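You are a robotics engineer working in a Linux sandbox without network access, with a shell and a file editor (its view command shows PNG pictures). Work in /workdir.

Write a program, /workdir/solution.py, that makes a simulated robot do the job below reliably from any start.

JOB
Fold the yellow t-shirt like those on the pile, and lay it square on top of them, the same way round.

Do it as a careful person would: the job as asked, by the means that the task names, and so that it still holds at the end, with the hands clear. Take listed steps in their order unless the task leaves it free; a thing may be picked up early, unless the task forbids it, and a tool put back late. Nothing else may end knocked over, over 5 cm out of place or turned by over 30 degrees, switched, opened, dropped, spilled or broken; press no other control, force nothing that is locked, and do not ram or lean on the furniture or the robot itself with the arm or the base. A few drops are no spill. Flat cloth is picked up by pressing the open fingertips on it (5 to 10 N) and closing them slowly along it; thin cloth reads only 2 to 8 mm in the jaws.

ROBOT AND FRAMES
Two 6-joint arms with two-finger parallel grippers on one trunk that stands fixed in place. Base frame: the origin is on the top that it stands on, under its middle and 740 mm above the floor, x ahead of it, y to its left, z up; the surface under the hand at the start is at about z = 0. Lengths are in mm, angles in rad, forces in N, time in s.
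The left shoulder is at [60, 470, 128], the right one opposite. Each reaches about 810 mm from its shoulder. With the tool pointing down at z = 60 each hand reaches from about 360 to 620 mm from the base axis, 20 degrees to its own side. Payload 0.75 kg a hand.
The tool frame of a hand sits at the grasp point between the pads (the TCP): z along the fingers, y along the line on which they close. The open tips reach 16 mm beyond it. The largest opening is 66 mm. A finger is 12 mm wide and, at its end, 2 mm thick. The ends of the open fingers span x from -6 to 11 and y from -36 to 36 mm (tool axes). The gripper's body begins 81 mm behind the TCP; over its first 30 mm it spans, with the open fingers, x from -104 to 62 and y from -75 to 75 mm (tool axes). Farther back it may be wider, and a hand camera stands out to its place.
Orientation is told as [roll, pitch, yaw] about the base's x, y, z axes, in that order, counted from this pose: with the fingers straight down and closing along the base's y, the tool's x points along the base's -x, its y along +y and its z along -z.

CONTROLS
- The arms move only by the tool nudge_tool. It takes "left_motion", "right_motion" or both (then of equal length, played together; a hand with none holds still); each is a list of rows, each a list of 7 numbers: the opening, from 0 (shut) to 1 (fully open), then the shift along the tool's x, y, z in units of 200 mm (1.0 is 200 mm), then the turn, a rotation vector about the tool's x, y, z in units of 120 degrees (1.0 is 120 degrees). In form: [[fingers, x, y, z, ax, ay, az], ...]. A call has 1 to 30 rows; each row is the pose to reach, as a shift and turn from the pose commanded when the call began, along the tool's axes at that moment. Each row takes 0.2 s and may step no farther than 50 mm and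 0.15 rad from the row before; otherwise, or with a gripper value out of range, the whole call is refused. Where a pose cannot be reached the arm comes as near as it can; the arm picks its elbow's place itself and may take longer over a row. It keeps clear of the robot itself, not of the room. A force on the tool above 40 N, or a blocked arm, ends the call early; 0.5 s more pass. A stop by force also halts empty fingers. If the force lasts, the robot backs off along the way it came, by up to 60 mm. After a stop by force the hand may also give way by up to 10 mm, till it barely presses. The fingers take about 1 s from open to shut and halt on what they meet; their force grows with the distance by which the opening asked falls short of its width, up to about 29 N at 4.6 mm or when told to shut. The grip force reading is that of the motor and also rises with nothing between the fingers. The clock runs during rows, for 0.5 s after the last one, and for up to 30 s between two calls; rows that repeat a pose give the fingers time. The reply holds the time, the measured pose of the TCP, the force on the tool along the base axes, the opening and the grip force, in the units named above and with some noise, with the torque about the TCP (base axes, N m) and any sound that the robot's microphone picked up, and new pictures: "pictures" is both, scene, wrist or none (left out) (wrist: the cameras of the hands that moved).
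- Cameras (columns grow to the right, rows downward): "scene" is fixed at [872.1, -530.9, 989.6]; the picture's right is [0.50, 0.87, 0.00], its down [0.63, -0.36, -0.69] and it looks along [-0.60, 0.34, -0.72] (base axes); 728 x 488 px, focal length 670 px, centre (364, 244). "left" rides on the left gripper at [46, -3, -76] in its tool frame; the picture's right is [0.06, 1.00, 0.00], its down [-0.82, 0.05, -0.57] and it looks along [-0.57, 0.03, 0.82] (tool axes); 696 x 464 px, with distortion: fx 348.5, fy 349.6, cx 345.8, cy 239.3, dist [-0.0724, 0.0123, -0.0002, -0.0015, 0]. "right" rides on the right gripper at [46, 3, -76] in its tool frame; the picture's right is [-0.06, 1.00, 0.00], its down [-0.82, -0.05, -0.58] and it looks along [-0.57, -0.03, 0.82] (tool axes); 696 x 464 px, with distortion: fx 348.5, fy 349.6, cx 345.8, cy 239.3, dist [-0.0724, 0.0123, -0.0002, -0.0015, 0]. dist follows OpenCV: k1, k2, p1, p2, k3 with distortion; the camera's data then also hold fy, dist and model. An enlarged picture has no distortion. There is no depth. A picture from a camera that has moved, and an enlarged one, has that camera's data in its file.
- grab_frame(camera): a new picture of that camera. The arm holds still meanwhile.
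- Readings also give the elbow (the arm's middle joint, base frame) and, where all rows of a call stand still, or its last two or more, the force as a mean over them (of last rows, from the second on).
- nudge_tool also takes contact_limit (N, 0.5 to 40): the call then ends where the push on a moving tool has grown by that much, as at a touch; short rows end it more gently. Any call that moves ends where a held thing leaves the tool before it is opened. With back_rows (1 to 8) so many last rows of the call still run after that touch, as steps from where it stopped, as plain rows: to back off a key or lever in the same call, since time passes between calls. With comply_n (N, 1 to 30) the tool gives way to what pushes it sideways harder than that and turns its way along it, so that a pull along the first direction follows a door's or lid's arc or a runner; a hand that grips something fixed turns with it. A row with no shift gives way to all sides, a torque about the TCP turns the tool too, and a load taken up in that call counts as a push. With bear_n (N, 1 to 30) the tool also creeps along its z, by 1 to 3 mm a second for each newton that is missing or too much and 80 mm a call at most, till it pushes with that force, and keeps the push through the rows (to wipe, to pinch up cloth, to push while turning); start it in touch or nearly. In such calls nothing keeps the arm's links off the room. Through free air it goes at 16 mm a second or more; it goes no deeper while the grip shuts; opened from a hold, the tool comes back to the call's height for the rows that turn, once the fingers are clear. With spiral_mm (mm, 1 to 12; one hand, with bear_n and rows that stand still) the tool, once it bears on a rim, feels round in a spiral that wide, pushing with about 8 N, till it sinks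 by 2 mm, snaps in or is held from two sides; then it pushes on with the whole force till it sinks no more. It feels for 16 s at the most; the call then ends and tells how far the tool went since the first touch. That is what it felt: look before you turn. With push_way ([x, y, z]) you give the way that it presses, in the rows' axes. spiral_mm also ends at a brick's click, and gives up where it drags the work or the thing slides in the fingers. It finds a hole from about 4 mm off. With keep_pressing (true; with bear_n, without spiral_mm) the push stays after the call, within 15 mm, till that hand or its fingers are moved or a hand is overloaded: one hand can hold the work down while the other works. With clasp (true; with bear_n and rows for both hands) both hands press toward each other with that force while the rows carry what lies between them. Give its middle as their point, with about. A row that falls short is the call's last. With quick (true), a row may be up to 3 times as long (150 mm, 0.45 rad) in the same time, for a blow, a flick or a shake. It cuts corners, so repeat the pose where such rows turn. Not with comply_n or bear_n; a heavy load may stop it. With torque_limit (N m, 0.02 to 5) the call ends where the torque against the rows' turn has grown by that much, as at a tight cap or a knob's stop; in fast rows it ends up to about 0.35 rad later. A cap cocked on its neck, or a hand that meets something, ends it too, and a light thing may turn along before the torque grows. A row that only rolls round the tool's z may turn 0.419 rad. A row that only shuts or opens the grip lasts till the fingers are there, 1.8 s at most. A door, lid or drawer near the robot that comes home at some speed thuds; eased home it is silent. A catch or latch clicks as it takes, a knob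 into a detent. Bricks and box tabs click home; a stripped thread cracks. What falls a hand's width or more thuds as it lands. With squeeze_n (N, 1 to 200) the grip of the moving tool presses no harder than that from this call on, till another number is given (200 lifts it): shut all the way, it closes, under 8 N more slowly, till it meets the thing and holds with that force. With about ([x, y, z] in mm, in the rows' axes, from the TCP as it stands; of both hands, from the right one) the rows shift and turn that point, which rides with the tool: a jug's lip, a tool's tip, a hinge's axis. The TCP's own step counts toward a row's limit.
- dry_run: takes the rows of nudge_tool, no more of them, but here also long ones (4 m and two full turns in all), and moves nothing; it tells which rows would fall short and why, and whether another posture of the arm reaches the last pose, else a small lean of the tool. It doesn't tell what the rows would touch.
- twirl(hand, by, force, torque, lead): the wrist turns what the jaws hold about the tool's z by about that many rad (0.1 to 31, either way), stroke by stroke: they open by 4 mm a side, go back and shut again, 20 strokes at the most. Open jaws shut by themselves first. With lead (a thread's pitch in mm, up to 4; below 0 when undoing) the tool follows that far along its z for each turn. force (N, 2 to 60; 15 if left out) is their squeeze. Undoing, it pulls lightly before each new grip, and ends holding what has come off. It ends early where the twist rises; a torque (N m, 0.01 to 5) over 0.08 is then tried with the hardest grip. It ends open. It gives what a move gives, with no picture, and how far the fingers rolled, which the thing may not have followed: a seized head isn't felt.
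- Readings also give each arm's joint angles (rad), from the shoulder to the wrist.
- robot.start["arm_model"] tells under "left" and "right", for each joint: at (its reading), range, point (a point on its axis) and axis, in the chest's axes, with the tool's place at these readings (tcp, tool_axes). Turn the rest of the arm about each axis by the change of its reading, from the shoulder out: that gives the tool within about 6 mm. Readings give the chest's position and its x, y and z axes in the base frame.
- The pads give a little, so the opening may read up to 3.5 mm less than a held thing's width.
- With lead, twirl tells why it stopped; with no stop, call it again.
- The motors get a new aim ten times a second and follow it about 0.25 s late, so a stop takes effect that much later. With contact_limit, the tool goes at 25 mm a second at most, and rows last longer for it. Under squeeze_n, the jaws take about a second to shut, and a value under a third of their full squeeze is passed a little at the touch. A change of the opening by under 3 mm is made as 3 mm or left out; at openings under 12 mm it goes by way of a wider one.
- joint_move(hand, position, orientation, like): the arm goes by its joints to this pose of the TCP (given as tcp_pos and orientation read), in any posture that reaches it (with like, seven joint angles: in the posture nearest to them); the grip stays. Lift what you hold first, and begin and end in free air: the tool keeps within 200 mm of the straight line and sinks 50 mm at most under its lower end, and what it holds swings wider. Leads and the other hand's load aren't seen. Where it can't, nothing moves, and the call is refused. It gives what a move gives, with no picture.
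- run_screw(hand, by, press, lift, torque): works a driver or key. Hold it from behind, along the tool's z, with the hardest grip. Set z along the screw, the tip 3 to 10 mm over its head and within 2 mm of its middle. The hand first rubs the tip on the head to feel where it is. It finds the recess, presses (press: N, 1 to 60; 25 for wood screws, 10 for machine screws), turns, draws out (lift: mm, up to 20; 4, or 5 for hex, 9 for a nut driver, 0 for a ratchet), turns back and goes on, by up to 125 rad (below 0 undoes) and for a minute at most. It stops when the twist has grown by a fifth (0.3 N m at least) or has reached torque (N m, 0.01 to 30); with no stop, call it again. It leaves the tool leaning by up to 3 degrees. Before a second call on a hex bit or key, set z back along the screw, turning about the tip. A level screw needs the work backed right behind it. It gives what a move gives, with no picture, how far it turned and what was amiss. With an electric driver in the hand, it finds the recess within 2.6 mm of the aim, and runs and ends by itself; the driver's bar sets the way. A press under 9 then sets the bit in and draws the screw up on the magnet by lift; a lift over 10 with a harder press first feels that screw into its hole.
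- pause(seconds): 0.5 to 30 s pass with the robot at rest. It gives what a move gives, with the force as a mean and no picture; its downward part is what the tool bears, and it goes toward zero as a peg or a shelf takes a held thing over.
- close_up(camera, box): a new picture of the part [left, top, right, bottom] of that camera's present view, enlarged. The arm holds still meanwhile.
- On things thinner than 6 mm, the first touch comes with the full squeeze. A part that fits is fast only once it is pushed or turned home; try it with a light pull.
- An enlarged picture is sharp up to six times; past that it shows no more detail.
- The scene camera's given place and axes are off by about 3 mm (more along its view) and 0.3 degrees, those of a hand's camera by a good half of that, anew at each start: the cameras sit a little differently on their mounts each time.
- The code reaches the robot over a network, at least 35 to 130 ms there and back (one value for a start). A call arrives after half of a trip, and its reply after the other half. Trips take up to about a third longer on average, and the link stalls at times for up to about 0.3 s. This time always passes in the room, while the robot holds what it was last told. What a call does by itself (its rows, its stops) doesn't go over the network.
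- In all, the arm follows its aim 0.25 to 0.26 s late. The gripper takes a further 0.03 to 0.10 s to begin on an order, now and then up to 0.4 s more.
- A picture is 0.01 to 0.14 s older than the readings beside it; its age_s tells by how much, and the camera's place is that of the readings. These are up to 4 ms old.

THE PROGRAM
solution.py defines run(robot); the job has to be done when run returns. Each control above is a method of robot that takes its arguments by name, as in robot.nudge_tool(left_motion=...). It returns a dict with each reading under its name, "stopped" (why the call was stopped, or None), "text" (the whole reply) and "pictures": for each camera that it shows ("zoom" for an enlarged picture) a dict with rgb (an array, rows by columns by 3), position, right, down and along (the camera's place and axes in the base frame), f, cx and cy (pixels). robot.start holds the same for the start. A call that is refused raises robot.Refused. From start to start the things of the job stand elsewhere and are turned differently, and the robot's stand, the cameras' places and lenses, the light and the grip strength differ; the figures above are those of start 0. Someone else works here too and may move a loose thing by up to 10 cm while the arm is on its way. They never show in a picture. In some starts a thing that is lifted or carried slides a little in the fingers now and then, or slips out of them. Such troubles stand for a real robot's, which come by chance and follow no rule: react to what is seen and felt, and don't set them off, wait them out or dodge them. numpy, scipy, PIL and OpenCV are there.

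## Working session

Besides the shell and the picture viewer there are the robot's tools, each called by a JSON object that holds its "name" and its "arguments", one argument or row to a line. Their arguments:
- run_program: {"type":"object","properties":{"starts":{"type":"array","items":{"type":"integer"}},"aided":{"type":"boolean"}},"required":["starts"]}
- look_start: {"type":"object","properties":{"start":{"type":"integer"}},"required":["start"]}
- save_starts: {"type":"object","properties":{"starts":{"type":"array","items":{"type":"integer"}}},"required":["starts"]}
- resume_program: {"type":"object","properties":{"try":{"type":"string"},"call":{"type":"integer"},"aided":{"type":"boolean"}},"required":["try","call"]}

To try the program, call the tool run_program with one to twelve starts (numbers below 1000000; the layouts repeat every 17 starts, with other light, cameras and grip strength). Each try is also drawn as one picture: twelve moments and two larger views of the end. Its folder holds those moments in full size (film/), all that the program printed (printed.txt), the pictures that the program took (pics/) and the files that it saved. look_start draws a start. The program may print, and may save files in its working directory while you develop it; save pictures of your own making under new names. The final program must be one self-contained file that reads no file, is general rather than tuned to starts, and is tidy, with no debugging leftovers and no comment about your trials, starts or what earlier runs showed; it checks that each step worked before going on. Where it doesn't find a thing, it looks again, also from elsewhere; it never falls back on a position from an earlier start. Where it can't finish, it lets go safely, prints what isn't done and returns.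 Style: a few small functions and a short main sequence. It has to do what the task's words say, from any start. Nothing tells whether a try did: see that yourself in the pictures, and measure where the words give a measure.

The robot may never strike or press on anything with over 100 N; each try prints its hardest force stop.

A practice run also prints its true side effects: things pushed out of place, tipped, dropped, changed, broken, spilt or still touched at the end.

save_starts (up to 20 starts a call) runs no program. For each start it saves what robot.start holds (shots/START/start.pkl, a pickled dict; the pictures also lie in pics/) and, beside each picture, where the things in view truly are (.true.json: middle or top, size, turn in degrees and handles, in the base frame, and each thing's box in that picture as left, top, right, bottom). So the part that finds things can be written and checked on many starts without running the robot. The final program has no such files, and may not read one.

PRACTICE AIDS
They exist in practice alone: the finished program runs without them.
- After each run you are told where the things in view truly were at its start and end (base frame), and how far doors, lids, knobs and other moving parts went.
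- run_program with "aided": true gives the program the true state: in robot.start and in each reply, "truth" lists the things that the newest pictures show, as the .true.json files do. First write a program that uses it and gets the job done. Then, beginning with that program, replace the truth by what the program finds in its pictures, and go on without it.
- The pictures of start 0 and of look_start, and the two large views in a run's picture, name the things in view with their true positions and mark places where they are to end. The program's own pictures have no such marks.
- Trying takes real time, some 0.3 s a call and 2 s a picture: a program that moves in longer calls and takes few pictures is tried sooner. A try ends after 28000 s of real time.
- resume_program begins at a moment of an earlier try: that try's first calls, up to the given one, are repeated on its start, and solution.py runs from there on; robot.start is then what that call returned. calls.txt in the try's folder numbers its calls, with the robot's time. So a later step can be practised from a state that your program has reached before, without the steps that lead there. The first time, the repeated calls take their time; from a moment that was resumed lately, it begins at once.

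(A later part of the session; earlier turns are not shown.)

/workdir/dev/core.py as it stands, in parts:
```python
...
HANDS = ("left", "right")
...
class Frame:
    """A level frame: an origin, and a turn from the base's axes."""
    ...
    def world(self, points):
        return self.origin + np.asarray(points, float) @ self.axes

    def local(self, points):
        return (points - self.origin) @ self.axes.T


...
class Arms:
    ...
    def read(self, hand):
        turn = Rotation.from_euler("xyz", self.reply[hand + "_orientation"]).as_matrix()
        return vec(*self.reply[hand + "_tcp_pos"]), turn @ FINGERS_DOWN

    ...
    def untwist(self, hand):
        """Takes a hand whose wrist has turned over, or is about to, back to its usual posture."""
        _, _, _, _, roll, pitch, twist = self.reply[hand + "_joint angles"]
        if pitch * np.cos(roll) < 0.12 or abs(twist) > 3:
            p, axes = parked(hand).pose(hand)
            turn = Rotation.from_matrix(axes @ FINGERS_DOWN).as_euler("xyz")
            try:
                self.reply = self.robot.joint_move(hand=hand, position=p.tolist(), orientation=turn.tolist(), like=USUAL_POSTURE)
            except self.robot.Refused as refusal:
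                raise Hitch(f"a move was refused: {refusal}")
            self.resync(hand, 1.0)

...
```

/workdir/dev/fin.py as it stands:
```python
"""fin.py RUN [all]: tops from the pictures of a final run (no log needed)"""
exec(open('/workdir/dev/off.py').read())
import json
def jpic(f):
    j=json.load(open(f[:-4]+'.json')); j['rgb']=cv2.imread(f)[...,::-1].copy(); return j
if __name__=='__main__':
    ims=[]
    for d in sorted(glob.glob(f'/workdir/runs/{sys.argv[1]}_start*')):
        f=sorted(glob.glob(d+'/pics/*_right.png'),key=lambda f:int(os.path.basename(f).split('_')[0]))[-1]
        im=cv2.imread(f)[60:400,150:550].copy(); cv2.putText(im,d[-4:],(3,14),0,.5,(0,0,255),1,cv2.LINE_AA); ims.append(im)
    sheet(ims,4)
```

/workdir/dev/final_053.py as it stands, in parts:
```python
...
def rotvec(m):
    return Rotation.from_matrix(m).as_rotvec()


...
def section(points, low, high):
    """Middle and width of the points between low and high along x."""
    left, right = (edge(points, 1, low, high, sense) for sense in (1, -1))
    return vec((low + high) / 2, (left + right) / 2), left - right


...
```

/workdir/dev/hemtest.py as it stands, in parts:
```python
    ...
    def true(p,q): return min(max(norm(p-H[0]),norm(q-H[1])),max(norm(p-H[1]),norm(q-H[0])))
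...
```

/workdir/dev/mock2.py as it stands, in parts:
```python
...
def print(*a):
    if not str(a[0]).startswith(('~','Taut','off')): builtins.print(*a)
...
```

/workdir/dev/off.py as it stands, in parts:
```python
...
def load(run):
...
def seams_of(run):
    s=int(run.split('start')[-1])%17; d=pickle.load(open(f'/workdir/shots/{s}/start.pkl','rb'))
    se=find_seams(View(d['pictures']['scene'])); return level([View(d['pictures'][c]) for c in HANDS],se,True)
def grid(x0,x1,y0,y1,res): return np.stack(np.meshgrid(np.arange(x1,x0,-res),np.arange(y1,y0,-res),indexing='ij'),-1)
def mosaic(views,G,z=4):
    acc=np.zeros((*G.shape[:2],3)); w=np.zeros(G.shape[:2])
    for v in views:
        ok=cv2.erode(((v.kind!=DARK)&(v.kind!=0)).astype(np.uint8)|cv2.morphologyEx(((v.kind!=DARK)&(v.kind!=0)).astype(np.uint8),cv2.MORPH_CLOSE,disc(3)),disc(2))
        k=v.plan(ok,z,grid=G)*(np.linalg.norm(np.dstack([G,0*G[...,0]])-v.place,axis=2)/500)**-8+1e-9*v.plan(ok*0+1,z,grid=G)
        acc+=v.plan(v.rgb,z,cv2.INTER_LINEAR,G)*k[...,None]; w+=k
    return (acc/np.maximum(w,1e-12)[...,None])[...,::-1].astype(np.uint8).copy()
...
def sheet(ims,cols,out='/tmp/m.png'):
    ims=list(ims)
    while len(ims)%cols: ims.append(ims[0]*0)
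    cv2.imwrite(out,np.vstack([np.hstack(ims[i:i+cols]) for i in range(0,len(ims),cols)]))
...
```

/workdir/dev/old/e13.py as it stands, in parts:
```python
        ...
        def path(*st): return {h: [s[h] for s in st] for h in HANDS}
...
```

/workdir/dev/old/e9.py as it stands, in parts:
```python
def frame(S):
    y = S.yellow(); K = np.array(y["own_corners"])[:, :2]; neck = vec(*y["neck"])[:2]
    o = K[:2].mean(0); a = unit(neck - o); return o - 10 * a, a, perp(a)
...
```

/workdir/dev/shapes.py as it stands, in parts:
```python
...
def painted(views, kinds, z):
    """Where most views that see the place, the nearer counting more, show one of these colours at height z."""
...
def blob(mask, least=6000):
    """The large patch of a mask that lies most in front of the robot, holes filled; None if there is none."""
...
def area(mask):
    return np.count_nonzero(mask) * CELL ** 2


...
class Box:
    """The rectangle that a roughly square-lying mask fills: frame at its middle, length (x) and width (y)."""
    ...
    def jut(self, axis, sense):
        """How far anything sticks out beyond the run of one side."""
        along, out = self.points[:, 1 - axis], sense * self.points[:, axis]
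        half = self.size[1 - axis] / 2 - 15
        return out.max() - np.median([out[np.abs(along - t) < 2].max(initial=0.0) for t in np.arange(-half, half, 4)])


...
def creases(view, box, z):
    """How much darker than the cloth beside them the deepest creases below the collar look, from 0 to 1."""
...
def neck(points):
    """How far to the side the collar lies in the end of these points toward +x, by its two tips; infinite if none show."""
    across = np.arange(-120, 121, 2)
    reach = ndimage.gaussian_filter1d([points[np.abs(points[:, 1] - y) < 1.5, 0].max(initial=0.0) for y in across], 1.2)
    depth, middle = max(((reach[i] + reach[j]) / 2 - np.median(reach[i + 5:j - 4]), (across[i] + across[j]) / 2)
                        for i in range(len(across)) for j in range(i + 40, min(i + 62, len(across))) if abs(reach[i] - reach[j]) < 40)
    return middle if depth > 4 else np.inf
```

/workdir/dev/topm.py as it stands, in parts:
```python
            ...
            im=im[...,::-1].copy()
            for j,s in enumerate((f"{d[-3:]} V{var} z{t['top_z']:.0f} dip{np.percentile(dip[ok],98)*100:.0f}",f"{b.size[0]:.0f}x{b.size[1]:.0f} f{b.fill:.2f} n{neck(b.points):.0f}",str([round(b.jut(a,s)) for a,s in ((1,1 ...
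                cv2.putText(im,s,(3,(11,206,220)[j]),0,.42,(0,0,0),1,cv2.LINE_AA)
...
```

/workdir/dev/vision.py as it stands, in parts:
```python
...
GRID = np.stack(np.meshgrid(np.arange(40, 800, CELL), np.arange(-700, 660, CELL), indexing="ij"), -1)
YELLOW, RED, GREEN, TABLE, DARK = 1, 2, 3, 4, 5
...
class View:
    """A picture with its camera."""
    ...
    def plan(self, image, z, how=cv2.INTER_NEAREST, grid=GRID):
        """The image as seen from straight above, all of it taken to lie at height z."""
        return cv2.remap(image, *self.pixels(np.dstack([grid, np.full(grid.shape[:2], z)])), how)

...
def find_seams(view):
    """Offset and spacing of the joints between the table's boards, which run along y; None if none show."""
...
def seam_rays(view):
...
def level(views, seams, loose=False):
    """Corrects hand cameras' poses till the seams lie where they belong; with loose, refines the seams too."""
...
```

View /tmp/m.png

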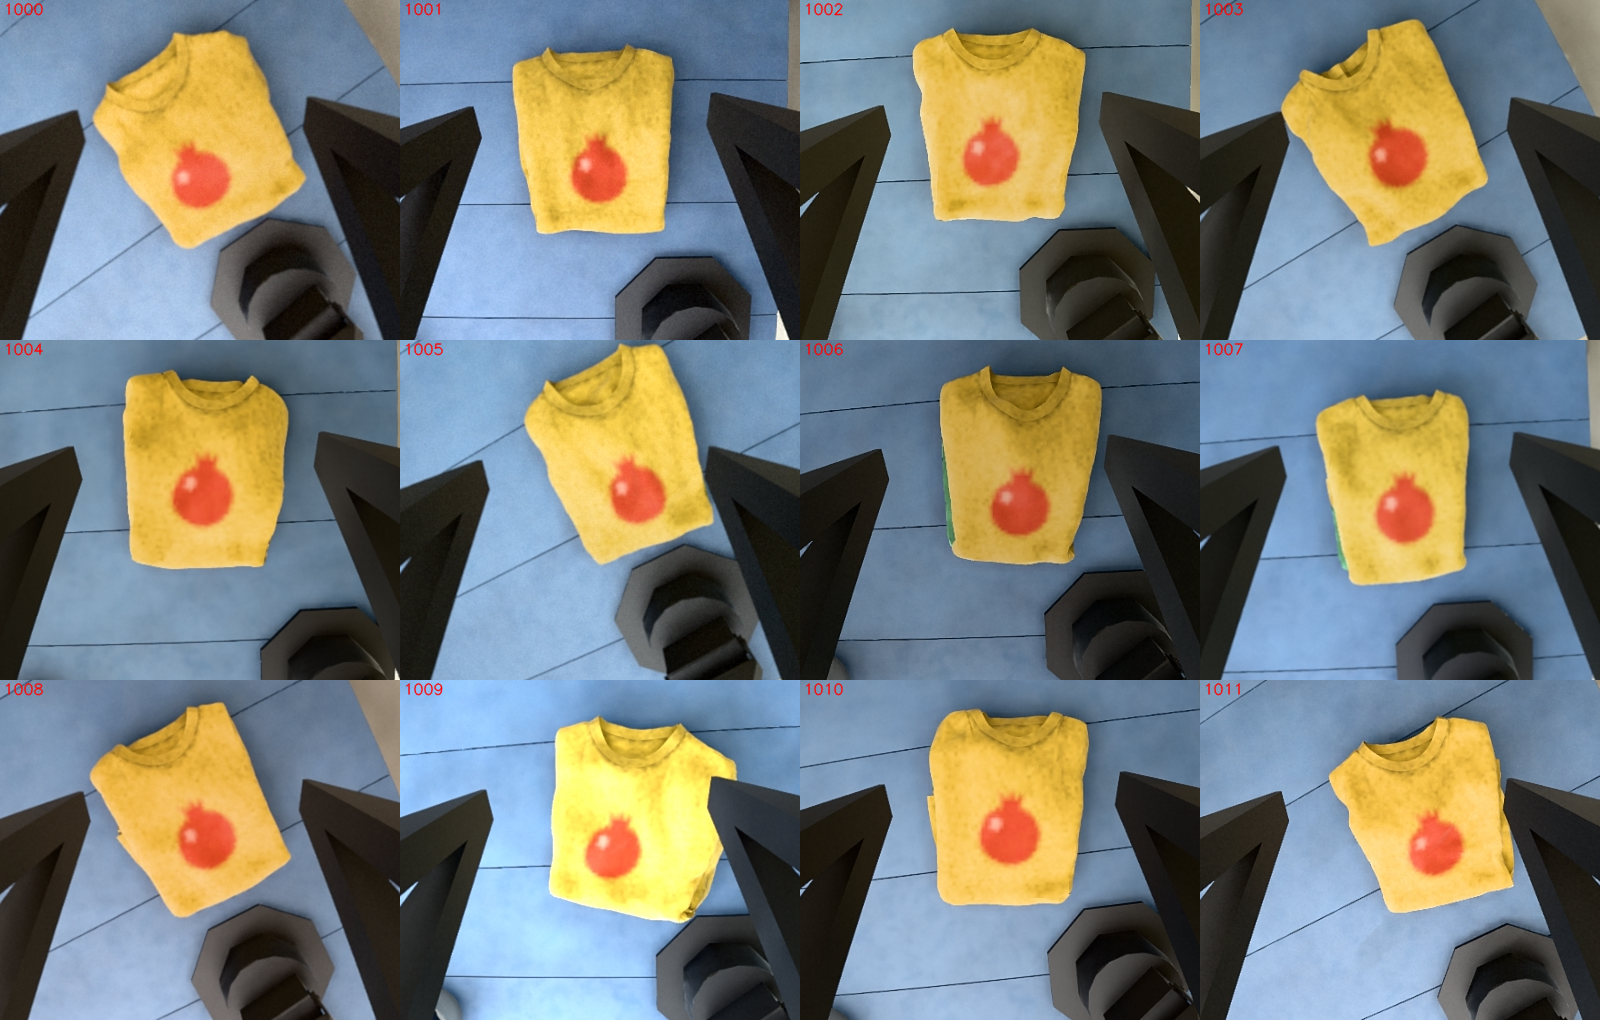

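```bash
cd /workdir; cat > dev/fin2.py <<'EOF'
"""fin2.py RUN: every view from above with yellow on the pile, rectified, with measures"""
exec(open('/workdir/dev/fin.py').read().split("if __name__")[0])
def calls(d): return {int(l.split()[0]):float(l.split()[1]) for l in open(d+'/calls.txt')}
def aboves(d):
    out=[]
    for f in sorted(glob.glob(d+'/pics/*_right.json'),key=lambda f:int(os.path.basename(f).split('_')[0])):
        j=json.load(open(f))
        if j['position'][2]>470 and j['along'][2]<-.95 and not os.path.exists(f.replace('right','left')): out.append(f[:-5]+'.png')
    return out
def seams_run(d):
    p={c:jpic(f'{d}/pics/000_{c}.png') for c in ('scene','left','right')} if os.path.exists(d+'/pics/000_scene.png') else None
    return level([View(p[c]) for c in HANDS],find_seams(View(p['scene'])),True) if p else seams_of(d)
if __name__=='__main__':
    ims=[]
    for d in sorted(glob.glob(f'/workdir/runs/{sys.argv[1]}_start*')):
        se=seams_run(d); prev=-99
        for f in aboves(d):
            n=int(os.path.basename(f).split('_')[0]); v=View(jpic(f)); level([v],se)
            m=blob(painted([v],(YELLOW,RED),53))
            if m is None: continue
            b=Box(m)
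            if b.frame.origin[1]>-150 or b.size[0]>290 or b.size[0]<150 or b.size[1]<120 or b.size[1]>290: continue
            if n-prev<40: prev=n; continue
            prev=n
            G=b.frame.world(grid(-140,140,-140,140,1.25)); im=v.plan(v.rgb,60,cv2.INTER_LINEAR,G)[...,::-1].copy()
            for j,s in enumerate((f"{d[-4:]} #{n} dip{creases(v,b,60)*100:.0f}",f"{b.size[0]:.0f}x{b.size[1]:.0f} f{b.fill:.2f} n{neck(b.points):.0f}",str([round(b.jut(a,s)) for a,s in ((1,1),(1,-1),(0,-1),(0,1))]))):
                cv2.putText(im,s,(3,(11,206,220)[j]),0,.42,(0,0,0),1,cv2.LINE_AA)
            ims.append(im)
    sheet(ims,7)
EOF
ls runs/053_start1003/pics | head -8; rm -f /tmp/m.png; time python3 dev/fin2.py 053
```

```text
000_left.json
000_left.png
000_right.json
000_right.png
000_scene.json
000_scene.png
001_left.json
001_left.png
real	0m35.723s
user	0m44.784s
sys	0m3.372s
```

View /tmp/m.png

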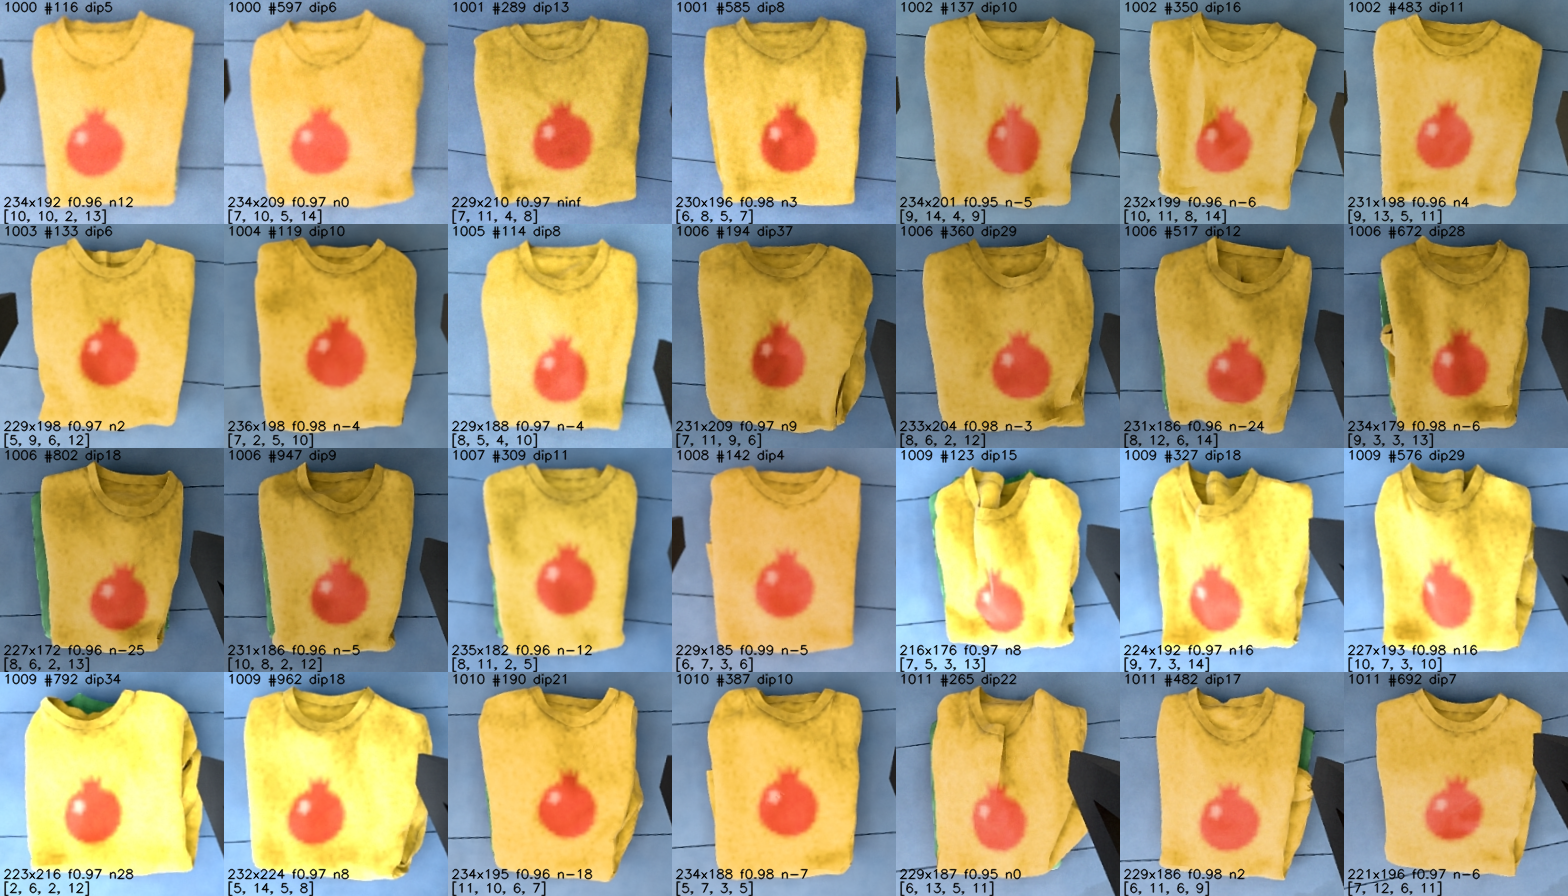

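```bash
cd /workdir; cat > dev/fin3.py <<'EOF'
"""fin3.py RUN: last view with the true outline of the green shirt (from /tmp/end_RUN.txt: start x y turn)"""
exec(open('/workdir/dev/fin2.py').read().split("if __name__=='__main__':\n    ims=[]\n    for d in sorted(glob.glob(f'/workdir/runs/{sys.argv[1]}_start*')):\n        se")[0])
T={int(l.split()[0]):[float(x) for x in l.split()[1:]] for l in open(f'/workdir/dev/end_{sys.argv[1]}.txt')}
ims=[]
for d in sorted(glob.glob(f'/workdir/runs/{sys.argv[1]}_start*')):
    s=int(d.split('start')[-1]); x,y,t=T[s]; F=Frame((x,y),np.radians(t+90))
    v=View(jpic(aboves(d)[-1])); level([v],seams_run(d))
    G=F.world(grid(-150,150,-150,150,0.8)); im=v.plan(v.rgb,56,cv2.INTER_LINEAR,G)[...,::-1].copy()
    P=lambda a,b:(int((150-b)/.8),int((150-a)/.8))
    cv2.rectangle(im,P(114.5,94.5),P(-114.5,-94.5),(0,120,0),1); cv2.rectangle(im,P(139.5,119.5),P(-139.5,-119.5),(0,0,255),1)
    m=blob(painted([v],(YELLOW,RED),56)); q=F.local(GRID[m]); lo,hi=np.percentile(q,(.3,99.7),axis=0); b=Box(m)
    print(s,'size',b.size,'edges far %.0f near %.0f left %.0f right %.0f'%(hi[0]-114.5,-lo[0]-114.5,hi[1]-94.5,-lo[1]-94.5),'turn %.0f'%np.degrees(b.frame.turn-F.turn),'neck %.0f'%neck(b.points),'jut',[round(b.jut(a,s)) for a,s in ((1,1),(1,-1),(0,-1),(0,1))],'fill %.2f'%b.fill)
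    cv2.putText(im,str(s),(3,12),0,.5,(0,0,0),1,cv2.LINE_AA); ims.append(im)
sheet(ims,4)
EOF
cat > dev/end_053.txt <<'EOF'
1000 309 -496 -97
1001 328 -345 -90
1002 318 -342 -92
1003 322 -494 -90
1004 367 -286 -92
1005 309 -491 -97
1006 314 -330 -94
1007 332 -382 -90
1008 324 -490 -90
1009 308 -339 -100
1010 317 -330 -95
1011 355 -480 -102
EOF
rm -f /tmp/m.png; python3 dev/fin3.py 053; python3 -c "
import json,glob
print(open(glob.glob('/workdir/shots/9/pics/*right*.true.json')[0]).read()[:1800])"
```

```text
1000 size [234.  203.9] edges far 6 near 4 left 9 right 11 turn 0 neck 14 jut [6, 9, 5, 14] fill 0.97
1001 size [226.8 193.8] edges far 2 near -0 left 8 right 0 turn 0 neck 6 jut [6, 4, 2, 6] fill 0.98
1002 size [229.2 195.1] edges far -7 near 8 left 5 right 8 turn 1 neck 10 jut [10, 9, 3, 7] fill 0.96
1003 size [227.5 193.4] edges far -0 near 4 left -1 right 12 turn -1 neck 4 jut [6, 7, 5, 12] fill 0.98
1004 size [234.8 195.5] edges far 5 near 6 left -6 right 16 turn -2 neck -7 jut [5, 4, 4, 11] fill 0.98
1005 size [229.4 180.5] edges far 4 near -0 left 6 right -10 turn 0 neck 3 jut [7, 5, 3, 10] fill 0.98
1006 size [230.2 185.4] edges far 2 near 2 left -8 right 10 turn 1 neck -8 jut [8, 10, 3, 13] fill 0.96
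1007 size [235.1 179.4] edges far 6 near 2 left -4 right 4 turn 0 neck -10 jut [12, 8, 2, 6] fill 0.96
1008 size [227.8 184. ] edges far -0 near 2 left 4 right -4 turn -1 neck -4 jut [9, 5, 3, 7] fill 0.99
1009 size [233.4 209.5] edges far 4 near 3 left 10 right 17 turn 2 neck 8 jut [4, 14, 5, 9] fill 0.96
1010 size [233.3 186.3] edges far -0 near 9 left -1 right 6 turn -4 neck -7 jut [6, 5, 4, 7] fill 0.98
1011 size [220.1 196.3] edges far -6 near -0 left 15 right -0 turn 1 neck 3 jut [13, 8, 2, 10] fill 0.96
{"time_s": 0.0, "things": [{"name": "yellow t-shirt", "centre": [260.0, 65.0, 22.0], "corners": [[355.0, 122.0, 11.0], [177.0, 164.0, 5.0], [157.0, 21.0, 15.0], [287.0, -26.0, 17.0]], "top_z": 65.0, "own_corners": [[217.0, 30.0, 3.0], [263.0, 72.0, 2.0], [308.0, 14.0, 1.0], [189.0, 166.0, 2.0]], "lies_open": 0.22, "neck": [296.0, 111.0, 2.0], "box": [413, -15, 683, 159]}, {"name": "folded green t-shirt", "centre": [321.0, -335.0, 31.0], "size": [189.0, 229.0, 21.0], "yaw": -89.0, "tilt": 0, "foot_top_z": [21.0, 42.0], "box": [-27, -12, 195, 225]}, {"name": "folded white t-shirt", "centre": [320.0, -343.0, 10.0], "size": [189.0, 229.0, 21.0], "yaw": -91.0, "tilt": 0, "foot_top_z": [-2.0, 22.0], "box": [-27, -14, 197, 184]}]}
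```

View /tmp/m.png

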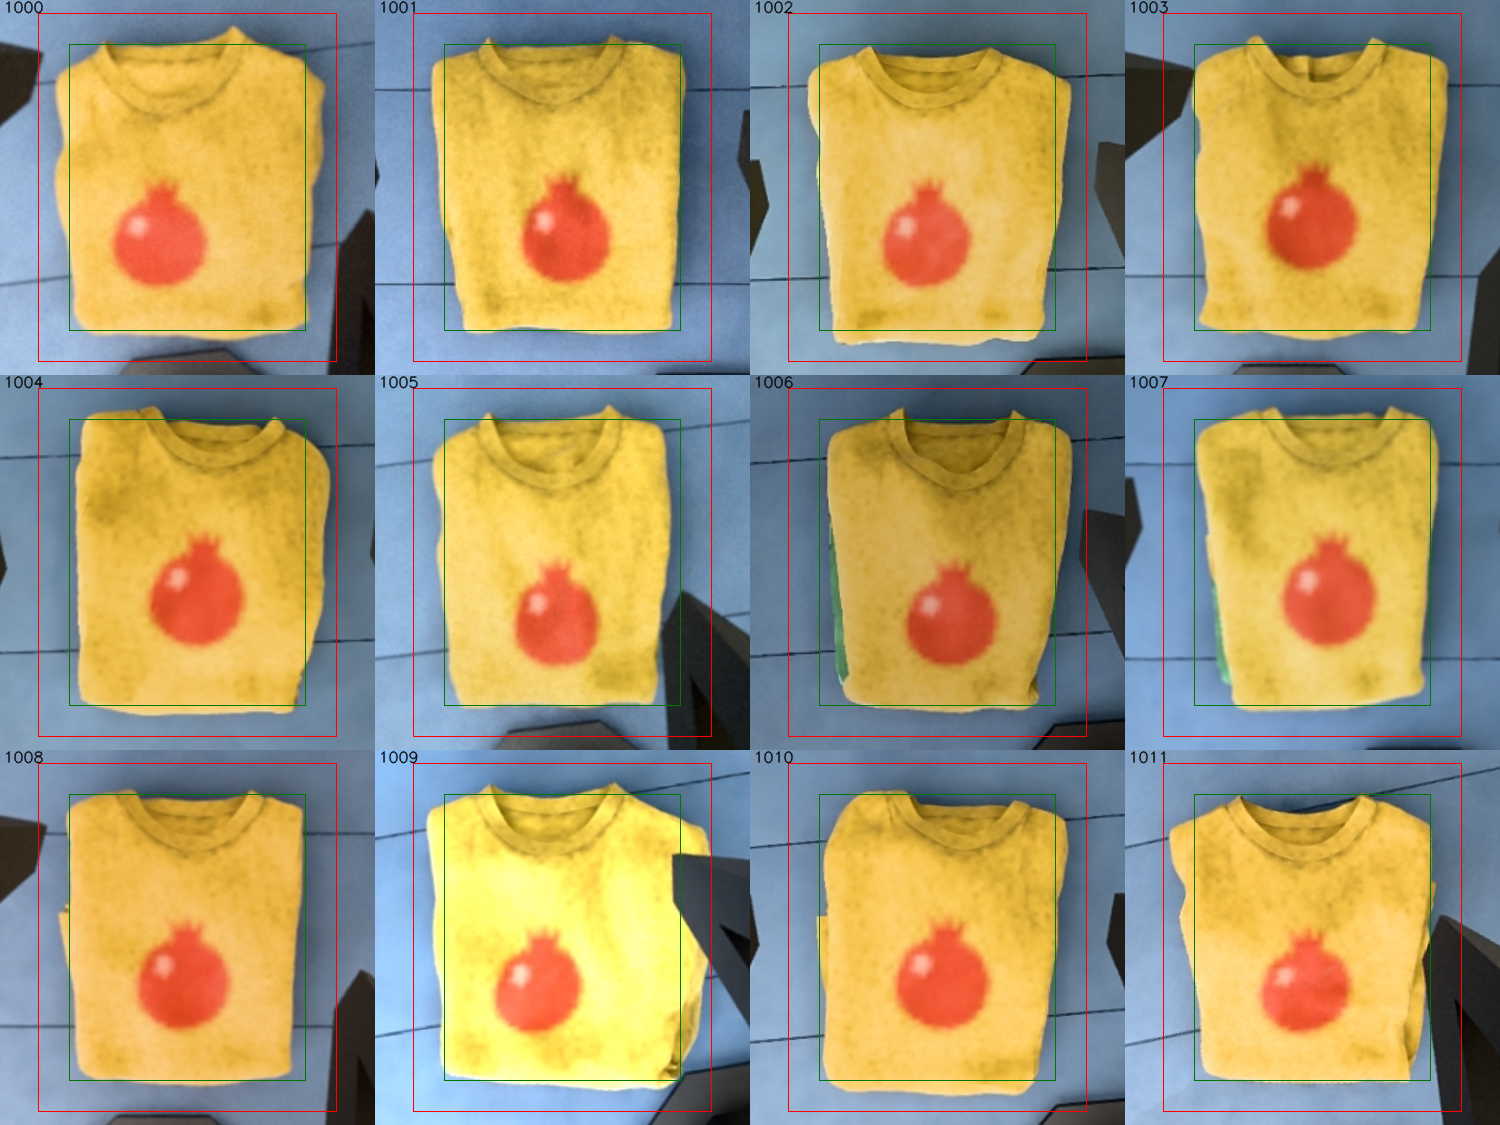

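```bash
cd /workdir
cat > dev/fin4.py <<'EOF'
"""fin4.py RUN: for each top: the strip before it, and the hands' tilt errors at the strip pinch"""
exec(open('/workdir/dev/fin2.py').read().rsplit("if __name__",1)[0])
def nums(d): return sorted({int(os.path.basename(f).split('_')[0]) for f in glob.glob(d+'/pics/*.json')})
def tops(d,se):
    prev=-99
    for f in aboves(d):
        n=int(os.path.basename(f).split('_')[0]); v=View(jpic(f)); level([v],se)
        m=blob(painted([v],(YELLOW,RED),53))
        if m is None: continue
        b=Box(m)
        if b.frame.origin[1]>-150 or b.size[0]>290 or b.size[0]<150 or b.size[1]<120 or b.size[1]>290: continue
        if n-prev>=40: yield n,v,b
        prev=n
def both(d,n): return [View(jpic(f'{d}/pics/{n:03d}_{c}.png')) for c in HANDS]
if __name__=='__main__':
    ims=[]
    for d in sorted(glob.glob(f'/workdir/runs/{sys.argv[1]}_start*')):
        se=seams_run(d); N=[n for n in nums(d) if all(os.path.exists(f'{d}/pics/{n:03d}_{c}.json') for c in HANDS)]
        for n,v,b in tops(d,se):
            ns,nh,npin=[k for k in N if k<n][-3:]
            V=both(d,ns); level(V,se); m=blob(painted(V,(YELLOW,RED),8)); s=Box(m)
            G=s.frame.world(grid(-240,240,-130,130,1.6)); im=mosaic(V,G,10)
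            P=both(d,npin); A=[p.axes.copy() for p in P]; level(P,se); err=[np.degrees(rotvec(p.axes@a.T)) for p,a in zip(P,A)]
            H=both(d,nh); A=[p.axes.copy() for p in H]; level(H,se); errh=[np.degrees(rotvec(p.axes@a.T)) for p,a in zip(H,A)]
            w=[section(s.points,x-20,x+20)[1] for x in (-180,-90,-30,60,150)]
            print(d[-4:],n,'strip',s.size.round(),s.frame.origin.round(),'%.0f'%np.degrees(s.frame.turn),np.round(w),'errL',err[0],'errR',err[1],'dip %.0f'%(100*creases(v,b,60)))
            cv2.putText(im,f"{d[-4:]} #{n} {creases(v,b,60)*100:.0f}",(3,11),0,.42,(0,0,0),1,cv2.LINE_AA); ims.append(im)
    sheet(ims,10)
EOF
rm -f /tmp/m.png; time python3 dev/fin4.py 053
```

```text
1000 116 strip [415. 178.] [402. -11.] -1 [180. 166. 172. 172. 184.] errL [-0. -0. -0.] errR [-0.  0.  0.] dip 5
1000 597 strip [411. 204.] [389.  -5.] -1 [206. 188. 198. 194. 208.] errL [-0.  0. -0.] errR [0. 0. 0.] dip 6
1001 289 strip [415. 190.] [398.  14.] 1 [179. 171. 178. 186. 198.] errL [-0. -0.  0.] errR [-0.  0. -0.] dip 13
1001 585 strip [411. 175.] [366.   4.] 6 [176. 165. 169. 169. 176.] errL [0. 0. 0.] errR [ 0. -0. -0.] dip 8
1002 137 strip [408. 177.] [396. -10.] 0 [172. 174. 174. 172. 186.] errL [ 0. -0. -0.] errR [-0.  0. -0.] dip 10
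1002 350 strip [419. 183.] [393.   8.] 3 [172. 179. 180. 178. 186.] errL [0. 0. 0.] errR [-0.  0. -0.] dip 16
1002 483 strip [415. 182.] [378.  11.] 4 [156. 172. 175. 179. 188.] errL [ 0. -0.  0.] errR [ 0.  0. -0.] dip 11
1003 133 strip [388. 196.] [366.  -7.] 0 [208. 190. 184. 188. 190.] errL [ 0. -0.  0.] errR [-0.  0.  0.] dip 6
1004 119 strip [421. 179.] [384. -13.] 0 [170. 176. 174. 178. 179.] errL [ 0. -0.  0.] errR [-0.  0.  0.] dip 10
1005 114 strip [409. 173.] [357. -19.] -8 [169. 167. 168. 168. 175.] errL [0. 0. 0.] errR [-0. -0.  0.] dip 8
1006 194 strip [417. 196.] [390.  -7.] -1 [184. 193. 188. 182. 206.] errL [ 0. -0.  0.] errR [-0.  0.  0.] dip 37
1006 360 strip [407. 193.] [355. -16.] -4 [181. 185. 189. 193. 194.] errL [ 0. -0. -0.] errR [-0. -0.  0.] dip 29
1006 517 strip [411. 167.] [392.  -0.] 1 [164. 160. 162. 164. 165.] errL [-0. -0.  0.] errR [-0.  0.  0.] dip 12
1006 672 strip [408. 165.] [385.  -5.] -5 [187. 160. 159. 155. 158.] errL [-0. -0. -0.] errR [-0.  0. -0.] dip 28
1006 802 strip [415. 156.] [376.  11.] 3 [167. 152. 148. 145. 155.] errL [-0. -0.  0.] errR [ 0. -0.  0.] dip 18
1006 947 strip [413. 171.] [383.  -4.] -4 [192. 161. 161. 161. 169.] errL [ 0. -0.  0.] errR [-0. -0. -0.] dip 9
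1007 309 strip [418. 170.] [394.   6.] 2 [167. 168. 166. 163. 170.] errL [ 0. -0. -0.] errR [-0.  0.  0.] dip 11
1008 142 strip [424. 173.] [392.   1.] 3 [160. 168. 170. 169. 174.] errL [0. 0. 0.] errR [ 0.  0. -0.] dip 4
1009 123 strip [416. 155.] [390. -11.] 0 [149. 146. 144. 152. 162.] errL [0. 0. 0.] errR [-0.  0.  0.] dip 15
1009 327 strip [416. 165.] [408.  -3.] 3 [154. 162. 162. 160. 167.] errL [ 0.  0. -0.] errR [-0.  0. -0.] dip 18
1009 576 strip [415. 157.] [398.  -9.] -1 [156. 158. 156. 150. 148.] errL [ 0. -0.  0.] errR [ 0. -0.  0.] dip 29
1009 792 strip [421. 195.] [382. -20.] -1 [182. 190. 192. 184. 202.] errL [0. 0. 0.] errR [-0.  0.  0.] dip 34
1009 962 strip [412. 206.] [356. -31.] -5 [191. 202. 182. 186. 207.] errL [-0. -0. -0.] errR [ 0. -0. -0.] dip 18
1010 190 strip [425. 177.] [385.  -2.] 1 [188. 168. 166. 167. 176.] errL [-0.  0.  0.] errR [-0. -0. -0.] dip 21
1010 387 strip [427. 181.] [411.   6.] 0 [173. 180. 180. 178. 182.] errL [ 0. -0.  0.] errR [ 0.  0. -0.] dip 10
1011 265 strip [407. 160.] [395.   4.] 2 [154. 154. 155. 159. 160.] errL [-0.  0. -0.] errR [ 0. -0. -0.] dip 22
1011 482 strip [416. 173.] [377. -23.] -9 [175. 169. 163. 159. 161.] errL [-0.  0. -0.] errR [-0. -0. -0.] dip 17
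1011 692 strip [420. 182.] [387.  -1.] -1 [176. 188. 182. 170. 169.] errL [-0. -0.  0.] errR [-0.  0. -0.] dip 7
real	0m52.455s
user	1m5.822s
sys	0m4.627s
```

View /tmp/m.png

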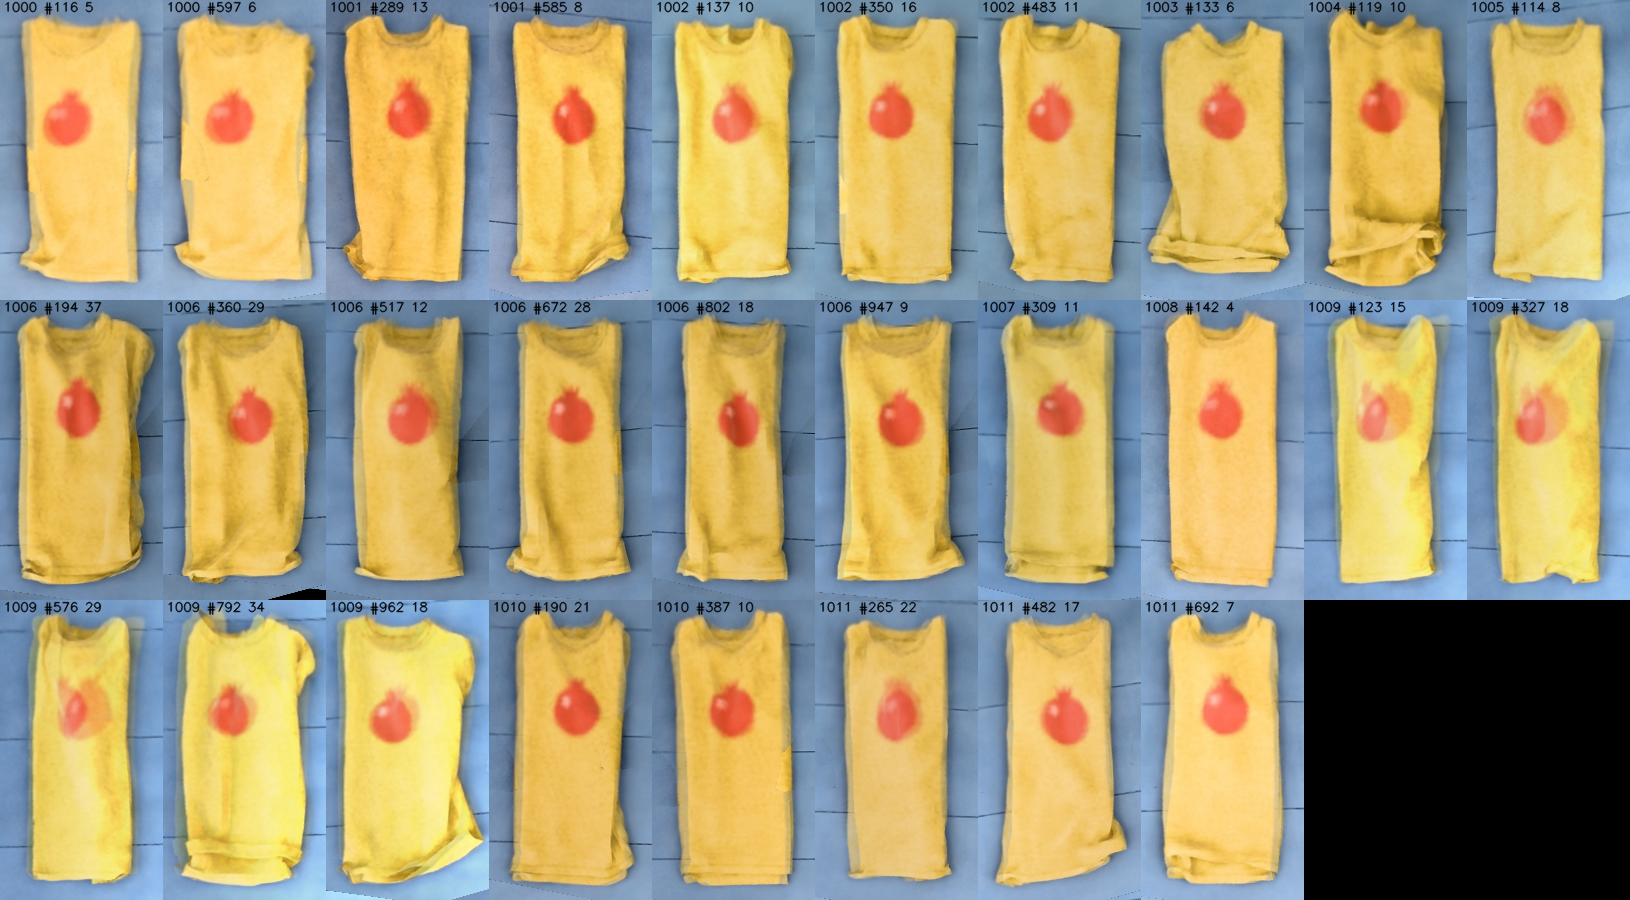

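```bash
cd /workdir; cat > dev/fin5.py <<'EOF'
"""fin5.py RUN: mismatch of the two survey views"""
exec(open('/workdir/dev/fin4.py').read().rsplit("if __name__",1)[0])
def surveys(d):
    out=[]
    for n in nums(d):
        fs=[f'{d}/pics/{n:03d}_{c}.json' for c in HANDS]
        if n and all(map(os.path.exists,fs)) and all(json.load(open(f))['position'][2]>440 for f in fs): out.append(n)
    return out
def signed(v,z):
    k=v.plan(v.kind,z); return (np.isin(k,(YELLOW,RED))*1.0-(k==TABLE)).astype(np.float32)*(GRID[...,0]<735)*(np.abs(GRID[...,1])<400)
def mismatch(V,z=4):
    a,b=(signed(v,z) for v in V); best=None
    for i in range(-8,9):
        for j in range(-24,25):
            c=np.roll(b,(i,j),(0,1)); e=np.sum(a*c<0)
            if best is None or e<best[0]: best=(e,2*i,2*j)
    return best
if __name__=='__main__':
    for d in sorted(glob.glob(f'/workdir/runs/{sys.argv[1]}_start*')):
        se=seams_run(d); k=0; print(d[-4:],se)
        for n in surveys(d):
            V=both(d,n); m=blob(painted(V,(YELLOW,RED),4))
            if m is None or area(m)<135000: continue
            A=[p.axes.copy() for p in V]; P=[p.place.copy() for p in V]; level(V,se)
            print('  ',n,'area %.0f'%(area(m)/1000),[np.degrees(rotvec(p.axes@a.T)).round(1).tolist() for p,a in zip(V,A)],[(v.place-p).round().tolist() for v,p in zip(V,P)],[len(seam_rays(v)) for v in V],mismatch(V)); k+=1
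            if k>=3: break
EOF
time python3 dev/fin5.py 053; rm -f /tmp/m.png; python3 - <<'EOF'
import sys; sys.argv=['x']
exec(open('/workdir/dev/fin5.py').read().rsplit("if __name__",1)[0])
d='/workdir/runs/053_start1009'; S=surveys(d); print(S[:12])
n=[s for s in S if s<123][-3]
sheet([cv2.imread(f'{d}/pics/{n:03d}_{c}.png') for c in HANDS],2)
EOF
```

```text
1000 [ 66.  176.2]
1001 [ 66.3 175.2]
   47 area 148 [[-1.7, 1.5, 0.2], [0.5, -2.0, 2.0]] [[1.0, 0.0, -3.0], [-0.0, 0.0, -5.0]] [907, 1273] (np.int64(140), 0, 0)
   118 area 138 [[-1.7, 1.5, 0.2], [0.5, -2.0, 2.0]] [[0.0, 0.0, -3.0], [-0.0, 0.0, -4.0]] [914, 1316] (np.int64(293), 0, 2)
   166 area 147 [[-1.6, 1.5, 0.3], [0.5, -2.0, 2.0]] [[1.0, 0.0, -2.0], [-0.0, 0.0, -5.0]] [845, 1350] (np.int64(218), 0, 0)
1002 [ 67.  173.8]
   303 area 139 [[0.2, -1.3, 1.8], [-0.9, 1.1, 1.2]] [[-2.0, 0.0, -4.0], [4.0, 0.0, -2.0]] [883, 881] (np.int64(147), 0, 0)
1003 [ 69.8 172.4]
   46 area 144 [[-3.2, 1.6, 1.0], [-2.6, -0.8, 0.8]] [[-3.0, 0.0, -1.0], [6.0, 0.0, -12.0]] [855, 1417] (np.int64(228), 2, 4)
1004 [115.5 175.9]
1005 [ 70.4 172.3]
   58 area 138 [[-1.4, 1.4, 0.5], [0.3, 3.6, 0.5]] [[1.0, 0.0, -4.0], [2.0, 0.0, -4.0]] [981, 853] (np.int64(333), 0, -6)
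1006 [ 67.5 173.9]
   469 area 138 [[1.4, -2.0, 2.1], [1.2, 1.7, -0.7]] [[2.0, 0.0, -7.0], [-1.0, 0.0, -2.0]] [871, 752] (np.int64(269), 0, 8)
   627 area 135 [[1.3, -2.0, 2.1], [1.2, 1.6, -0.6]] [[3.0, 0.0, -6.0], [-1.0, 0.0, -2.0]] [794, 1421] (np.int64(161), 0, 4)
1007 [ 70.8 175. ]
   263 area 140 [[0.0, -3.8, -0.8], [0.3, -2.2, -0.9]] [[1.0, 0.0, -4.0], [2.0, 0.0, -5.0]] [898, 1313] (np.int64(258), 0, 8)
1008 [ 70.3 173.7]
1009 [ 71.9 175.7]
   49 area 153 [[-2.5, 0.4, -1.8], [2.9, 2.7, -0.2]] [[2.0, 0.0, 1.0], [-0.0, 0.0, 5.0]] [896, 869] (np.int64(293), 0, -16)
   67 area 153 [[-2.5, 0.4, -1.7], [2.9, 2.6, -0.1]] [[1.0, 0.0, 0.0], [-1.0, 0.0, 5.0]] [935, 874] (np.int64(375), 0, -16)
   187 area 136 [[-2.5, 0.5, -1.7], [2.9, 2.7, -0.2]] [[2.0, 0.0, 1.0], [-0.0, 0.0, 6.0]] [942, 860] (np.int64(491), 0, -16)
1010 [ 64.  174.9]
1011 [120.8 174.5]
   74 area 146 [[-1.7, -0.3, 1.7], [1.0, 1.6, -4.5]] [[0.0, 0.0, -4.0], [1.0, 0.0, 1.0]] [826, 850] (np.int64(279), 0, 4)
   104 area 139 [[-1.6, -0.3, 1.7], [1.0, 1.6, -4.5]] [[-0.0, 0.0, -4.0], [1.0, 0.0, 1.0]] [910, 958] (np.int64(192), 0, 6)
   215 area 145 [[-1.6, -0.3, 1.6], [1.0, 1.6, -4.5]] [[0.0, 0.0, -4.0], [1.0, 0.0, 1.0]] [931, 1004] (np.int64(129), 0, 8)
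[1, 31, 49, 67, 82, 94, 152, 172, 187, 204, 218, 233]
real	0m36.902s
user	0m33.672s
sys	0m5.780s
```

View /tmp/m.png

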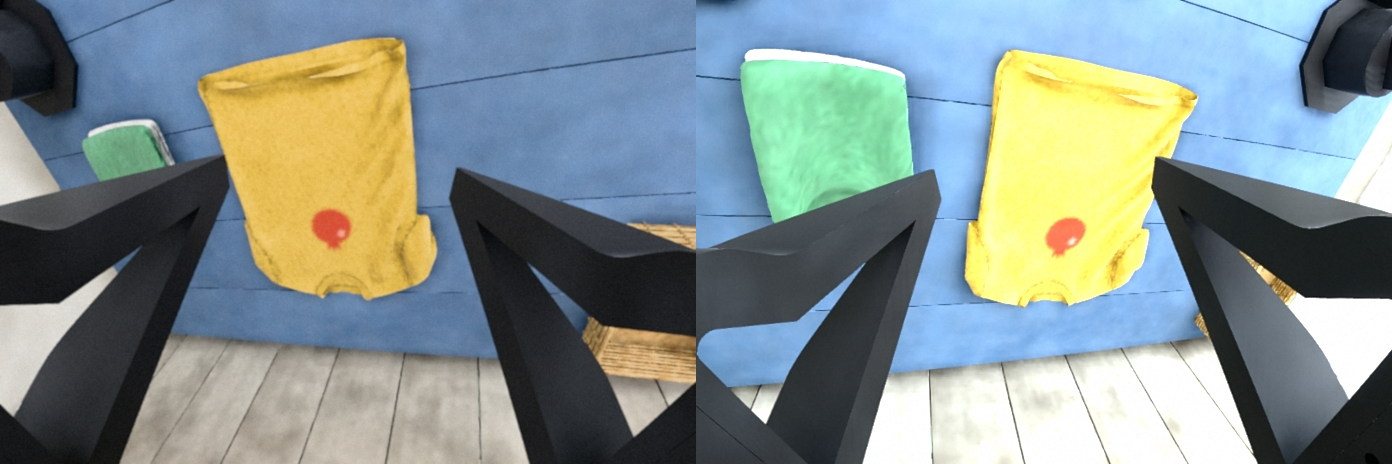

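```bash
cd /workdir; cat dev/look.py; cat dev/st2.py; grep -n '^##' runs/051_start900/log.txt | head -30; cat dev/f9.py; cat dev/ed.py
```

```text
exec(open('/workdir/dev/off.py').read())
def surveys(L): return [i for i,(n,kw,r) in enumerate(L) if i and kw.get('pictures')=='wrist' and len(r['pictures'])==2 and r['left_tcp_pos'][2]>300]
def aboves(L): return [i for i,(n,kw,r) in enumerate(L) if i and kw.get('pictures')=='wrist' and len(r['pictures'])==1 and r['right_tcp_pos'][2]>230 and 'right' in r['pictures']]
def above(run,i,L,z=55,res=1.0,half=160):
    v=views(run,i,L)[0]; p=vec(*L[i][2]['right_tcp_pos']); G=grid(p[0]-half,p[0]+half,p[1]-half,p[1]+half,res); n=int(2*half/res)
    return v.plan(v.rgb,z,cv2.INTER_LINEAR,G)[:n,:n,::-1].copy()
"""st2.py RUN start[.cycle]... : flat, one side, strip; two cycles per row"""
exec(open('/workdir/dev/look.py').read())
R=float(os.environ.get('R',2.2)); rows=[]
for a_ in sys.argv[2:]:
    s,_,c=a_.partition('.'); run=f'{sys.argv[1]}_start{s}'; L=load(run); V=[l.split() for l in open(f'/workdir/runs/{run}/log.txt') if l.startswith('## V')]; n=int(V[int(c or 0)][-1])
    S=[i for i in surveys(L) if n<=i][:3]
    for k,(i,j) in enumerate(zip(S,S[1:]+[S[-1]])):
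        G=grid(150,660,*((-260,290),(-150,290),(-130,130))[k],R); m=topview(run,i,G,L=L); res=R
        for _,kw,r in L[i:j]:
            for h,c in zip(HANDS,((255,0,0),(0,140,0))):
                M=kw.get(h+'_motion')
                if M and len(M)==2 and M[0][0] in (0,.3) and np.abs(np.array(M)[:,1:]).max()<1e-6 and r[h+'_tcp_pos'][2]<60:
                    ax=Rotation.from_euler('xyz',r[h+'_orientation']).as_matrix()@FINGERS_DOWN; p=vec(*r[h+'_tcp_pos'])+16*ax[:,2]
                    if M[0][0]==0: cv2.line(m,*[tuple(int(x) for x in (G[0,0]-q[:2])[::-1]/res) for q in (p-16*ax[:,1],p+16*ax[:,1])],c,2,cv2.LINE_AA)
        rows.append(m)
rows=[np.hstack(rows[i:i+3]) for i in range(0,len(rows),3)]
sheet(rows,2)
3:## [ 65.54681792 176.76528217]
6:## bare 0.695 collar 51 stray 0.00 short 90 print False neck inf flaw inf
7:## Taking [479.  10.] and [303.  -9.], hem likeness 0.00
10:## ~drift [-8. -4.] 0.97
11:## ~drift [-2.  4.] 0.97
38:## Taut at 387 mm
45:## ~down {'left': [0.0, -2.0, 6.0], 'right': [1.0, 1.0, 5.0]}
52:## bare 0.186 collar 32 stray 0.00 short 18 print True neck -24 flaw 15.5
53:## Taking [471.  83.] and [ 366. -210.], hem likeness 0.00
56:## ~drift [-8. -4.] 0.97
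57:## ~drift [-2. -2.] 0.97
72:## Taut at 371 mm
79:## ~down {'left': [1.0, -1.0, 5.0], 'right': [2.0, 1.0, 6.0]}
86:## bare 0.075 collar 51 stray 0.08 short 26 print False neck -28 flaw inf
87:## Taking [ 188. -183.] and [ 473. -212.], hem likeness 1.00U
90:## ~drift [-2. -4.] 0.98
91:## ~drift [-2. -2.] 0.98
106:## ~down {'left': [-1.0, -2.0, 1.0], 'right': [-0.0, -1.0, 7.0]}
117:## ~drift [ 0. -4.] 0.94
118:## ~drift [-4.  0.] 0.97
133:## Taut at 284 mm
140:## ~down {'left': [0.0, 0.0, 6.0], 'right': [1.0, -0.0, 8.0]}
147:## bare 0.003 collar 14 stray 0.00 short 0 print True neck 12 flaw 0.7
148:## V 0 @ 61
153:## ~pile [ 314. -334.] [214. 180.] -0.02 0.99 [3, 2, 1, 8] n4
154:## ~line 149 13.0
157:## ~drift [0. 4.] 0.90
158:## ~drift [0. 0.] 0.99
169:## ~down {'right': [-2.0, 2.0, -1.0], 'left': [2.0, -2.0, 2.0]}
176:## ~line 149 6.0
_run = run
def run(robot):
    S = Spy(robot); S.cap = 900
    try: _run(S)
    except SystemExit: pass
    finally: S.dump()
def sub(f,a,b):
    s=open(f).read(); assert s.count(a)==1,(f,a,s.count(a)); open(f,'w').write(s.replace(a,b))
def between(f,a,b,new):
    s=open(f).read(); i=s.index(a); j=s.index(b,i) if b else len(s); open(f,'w').write(s[:i]+new+s[j:])
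```

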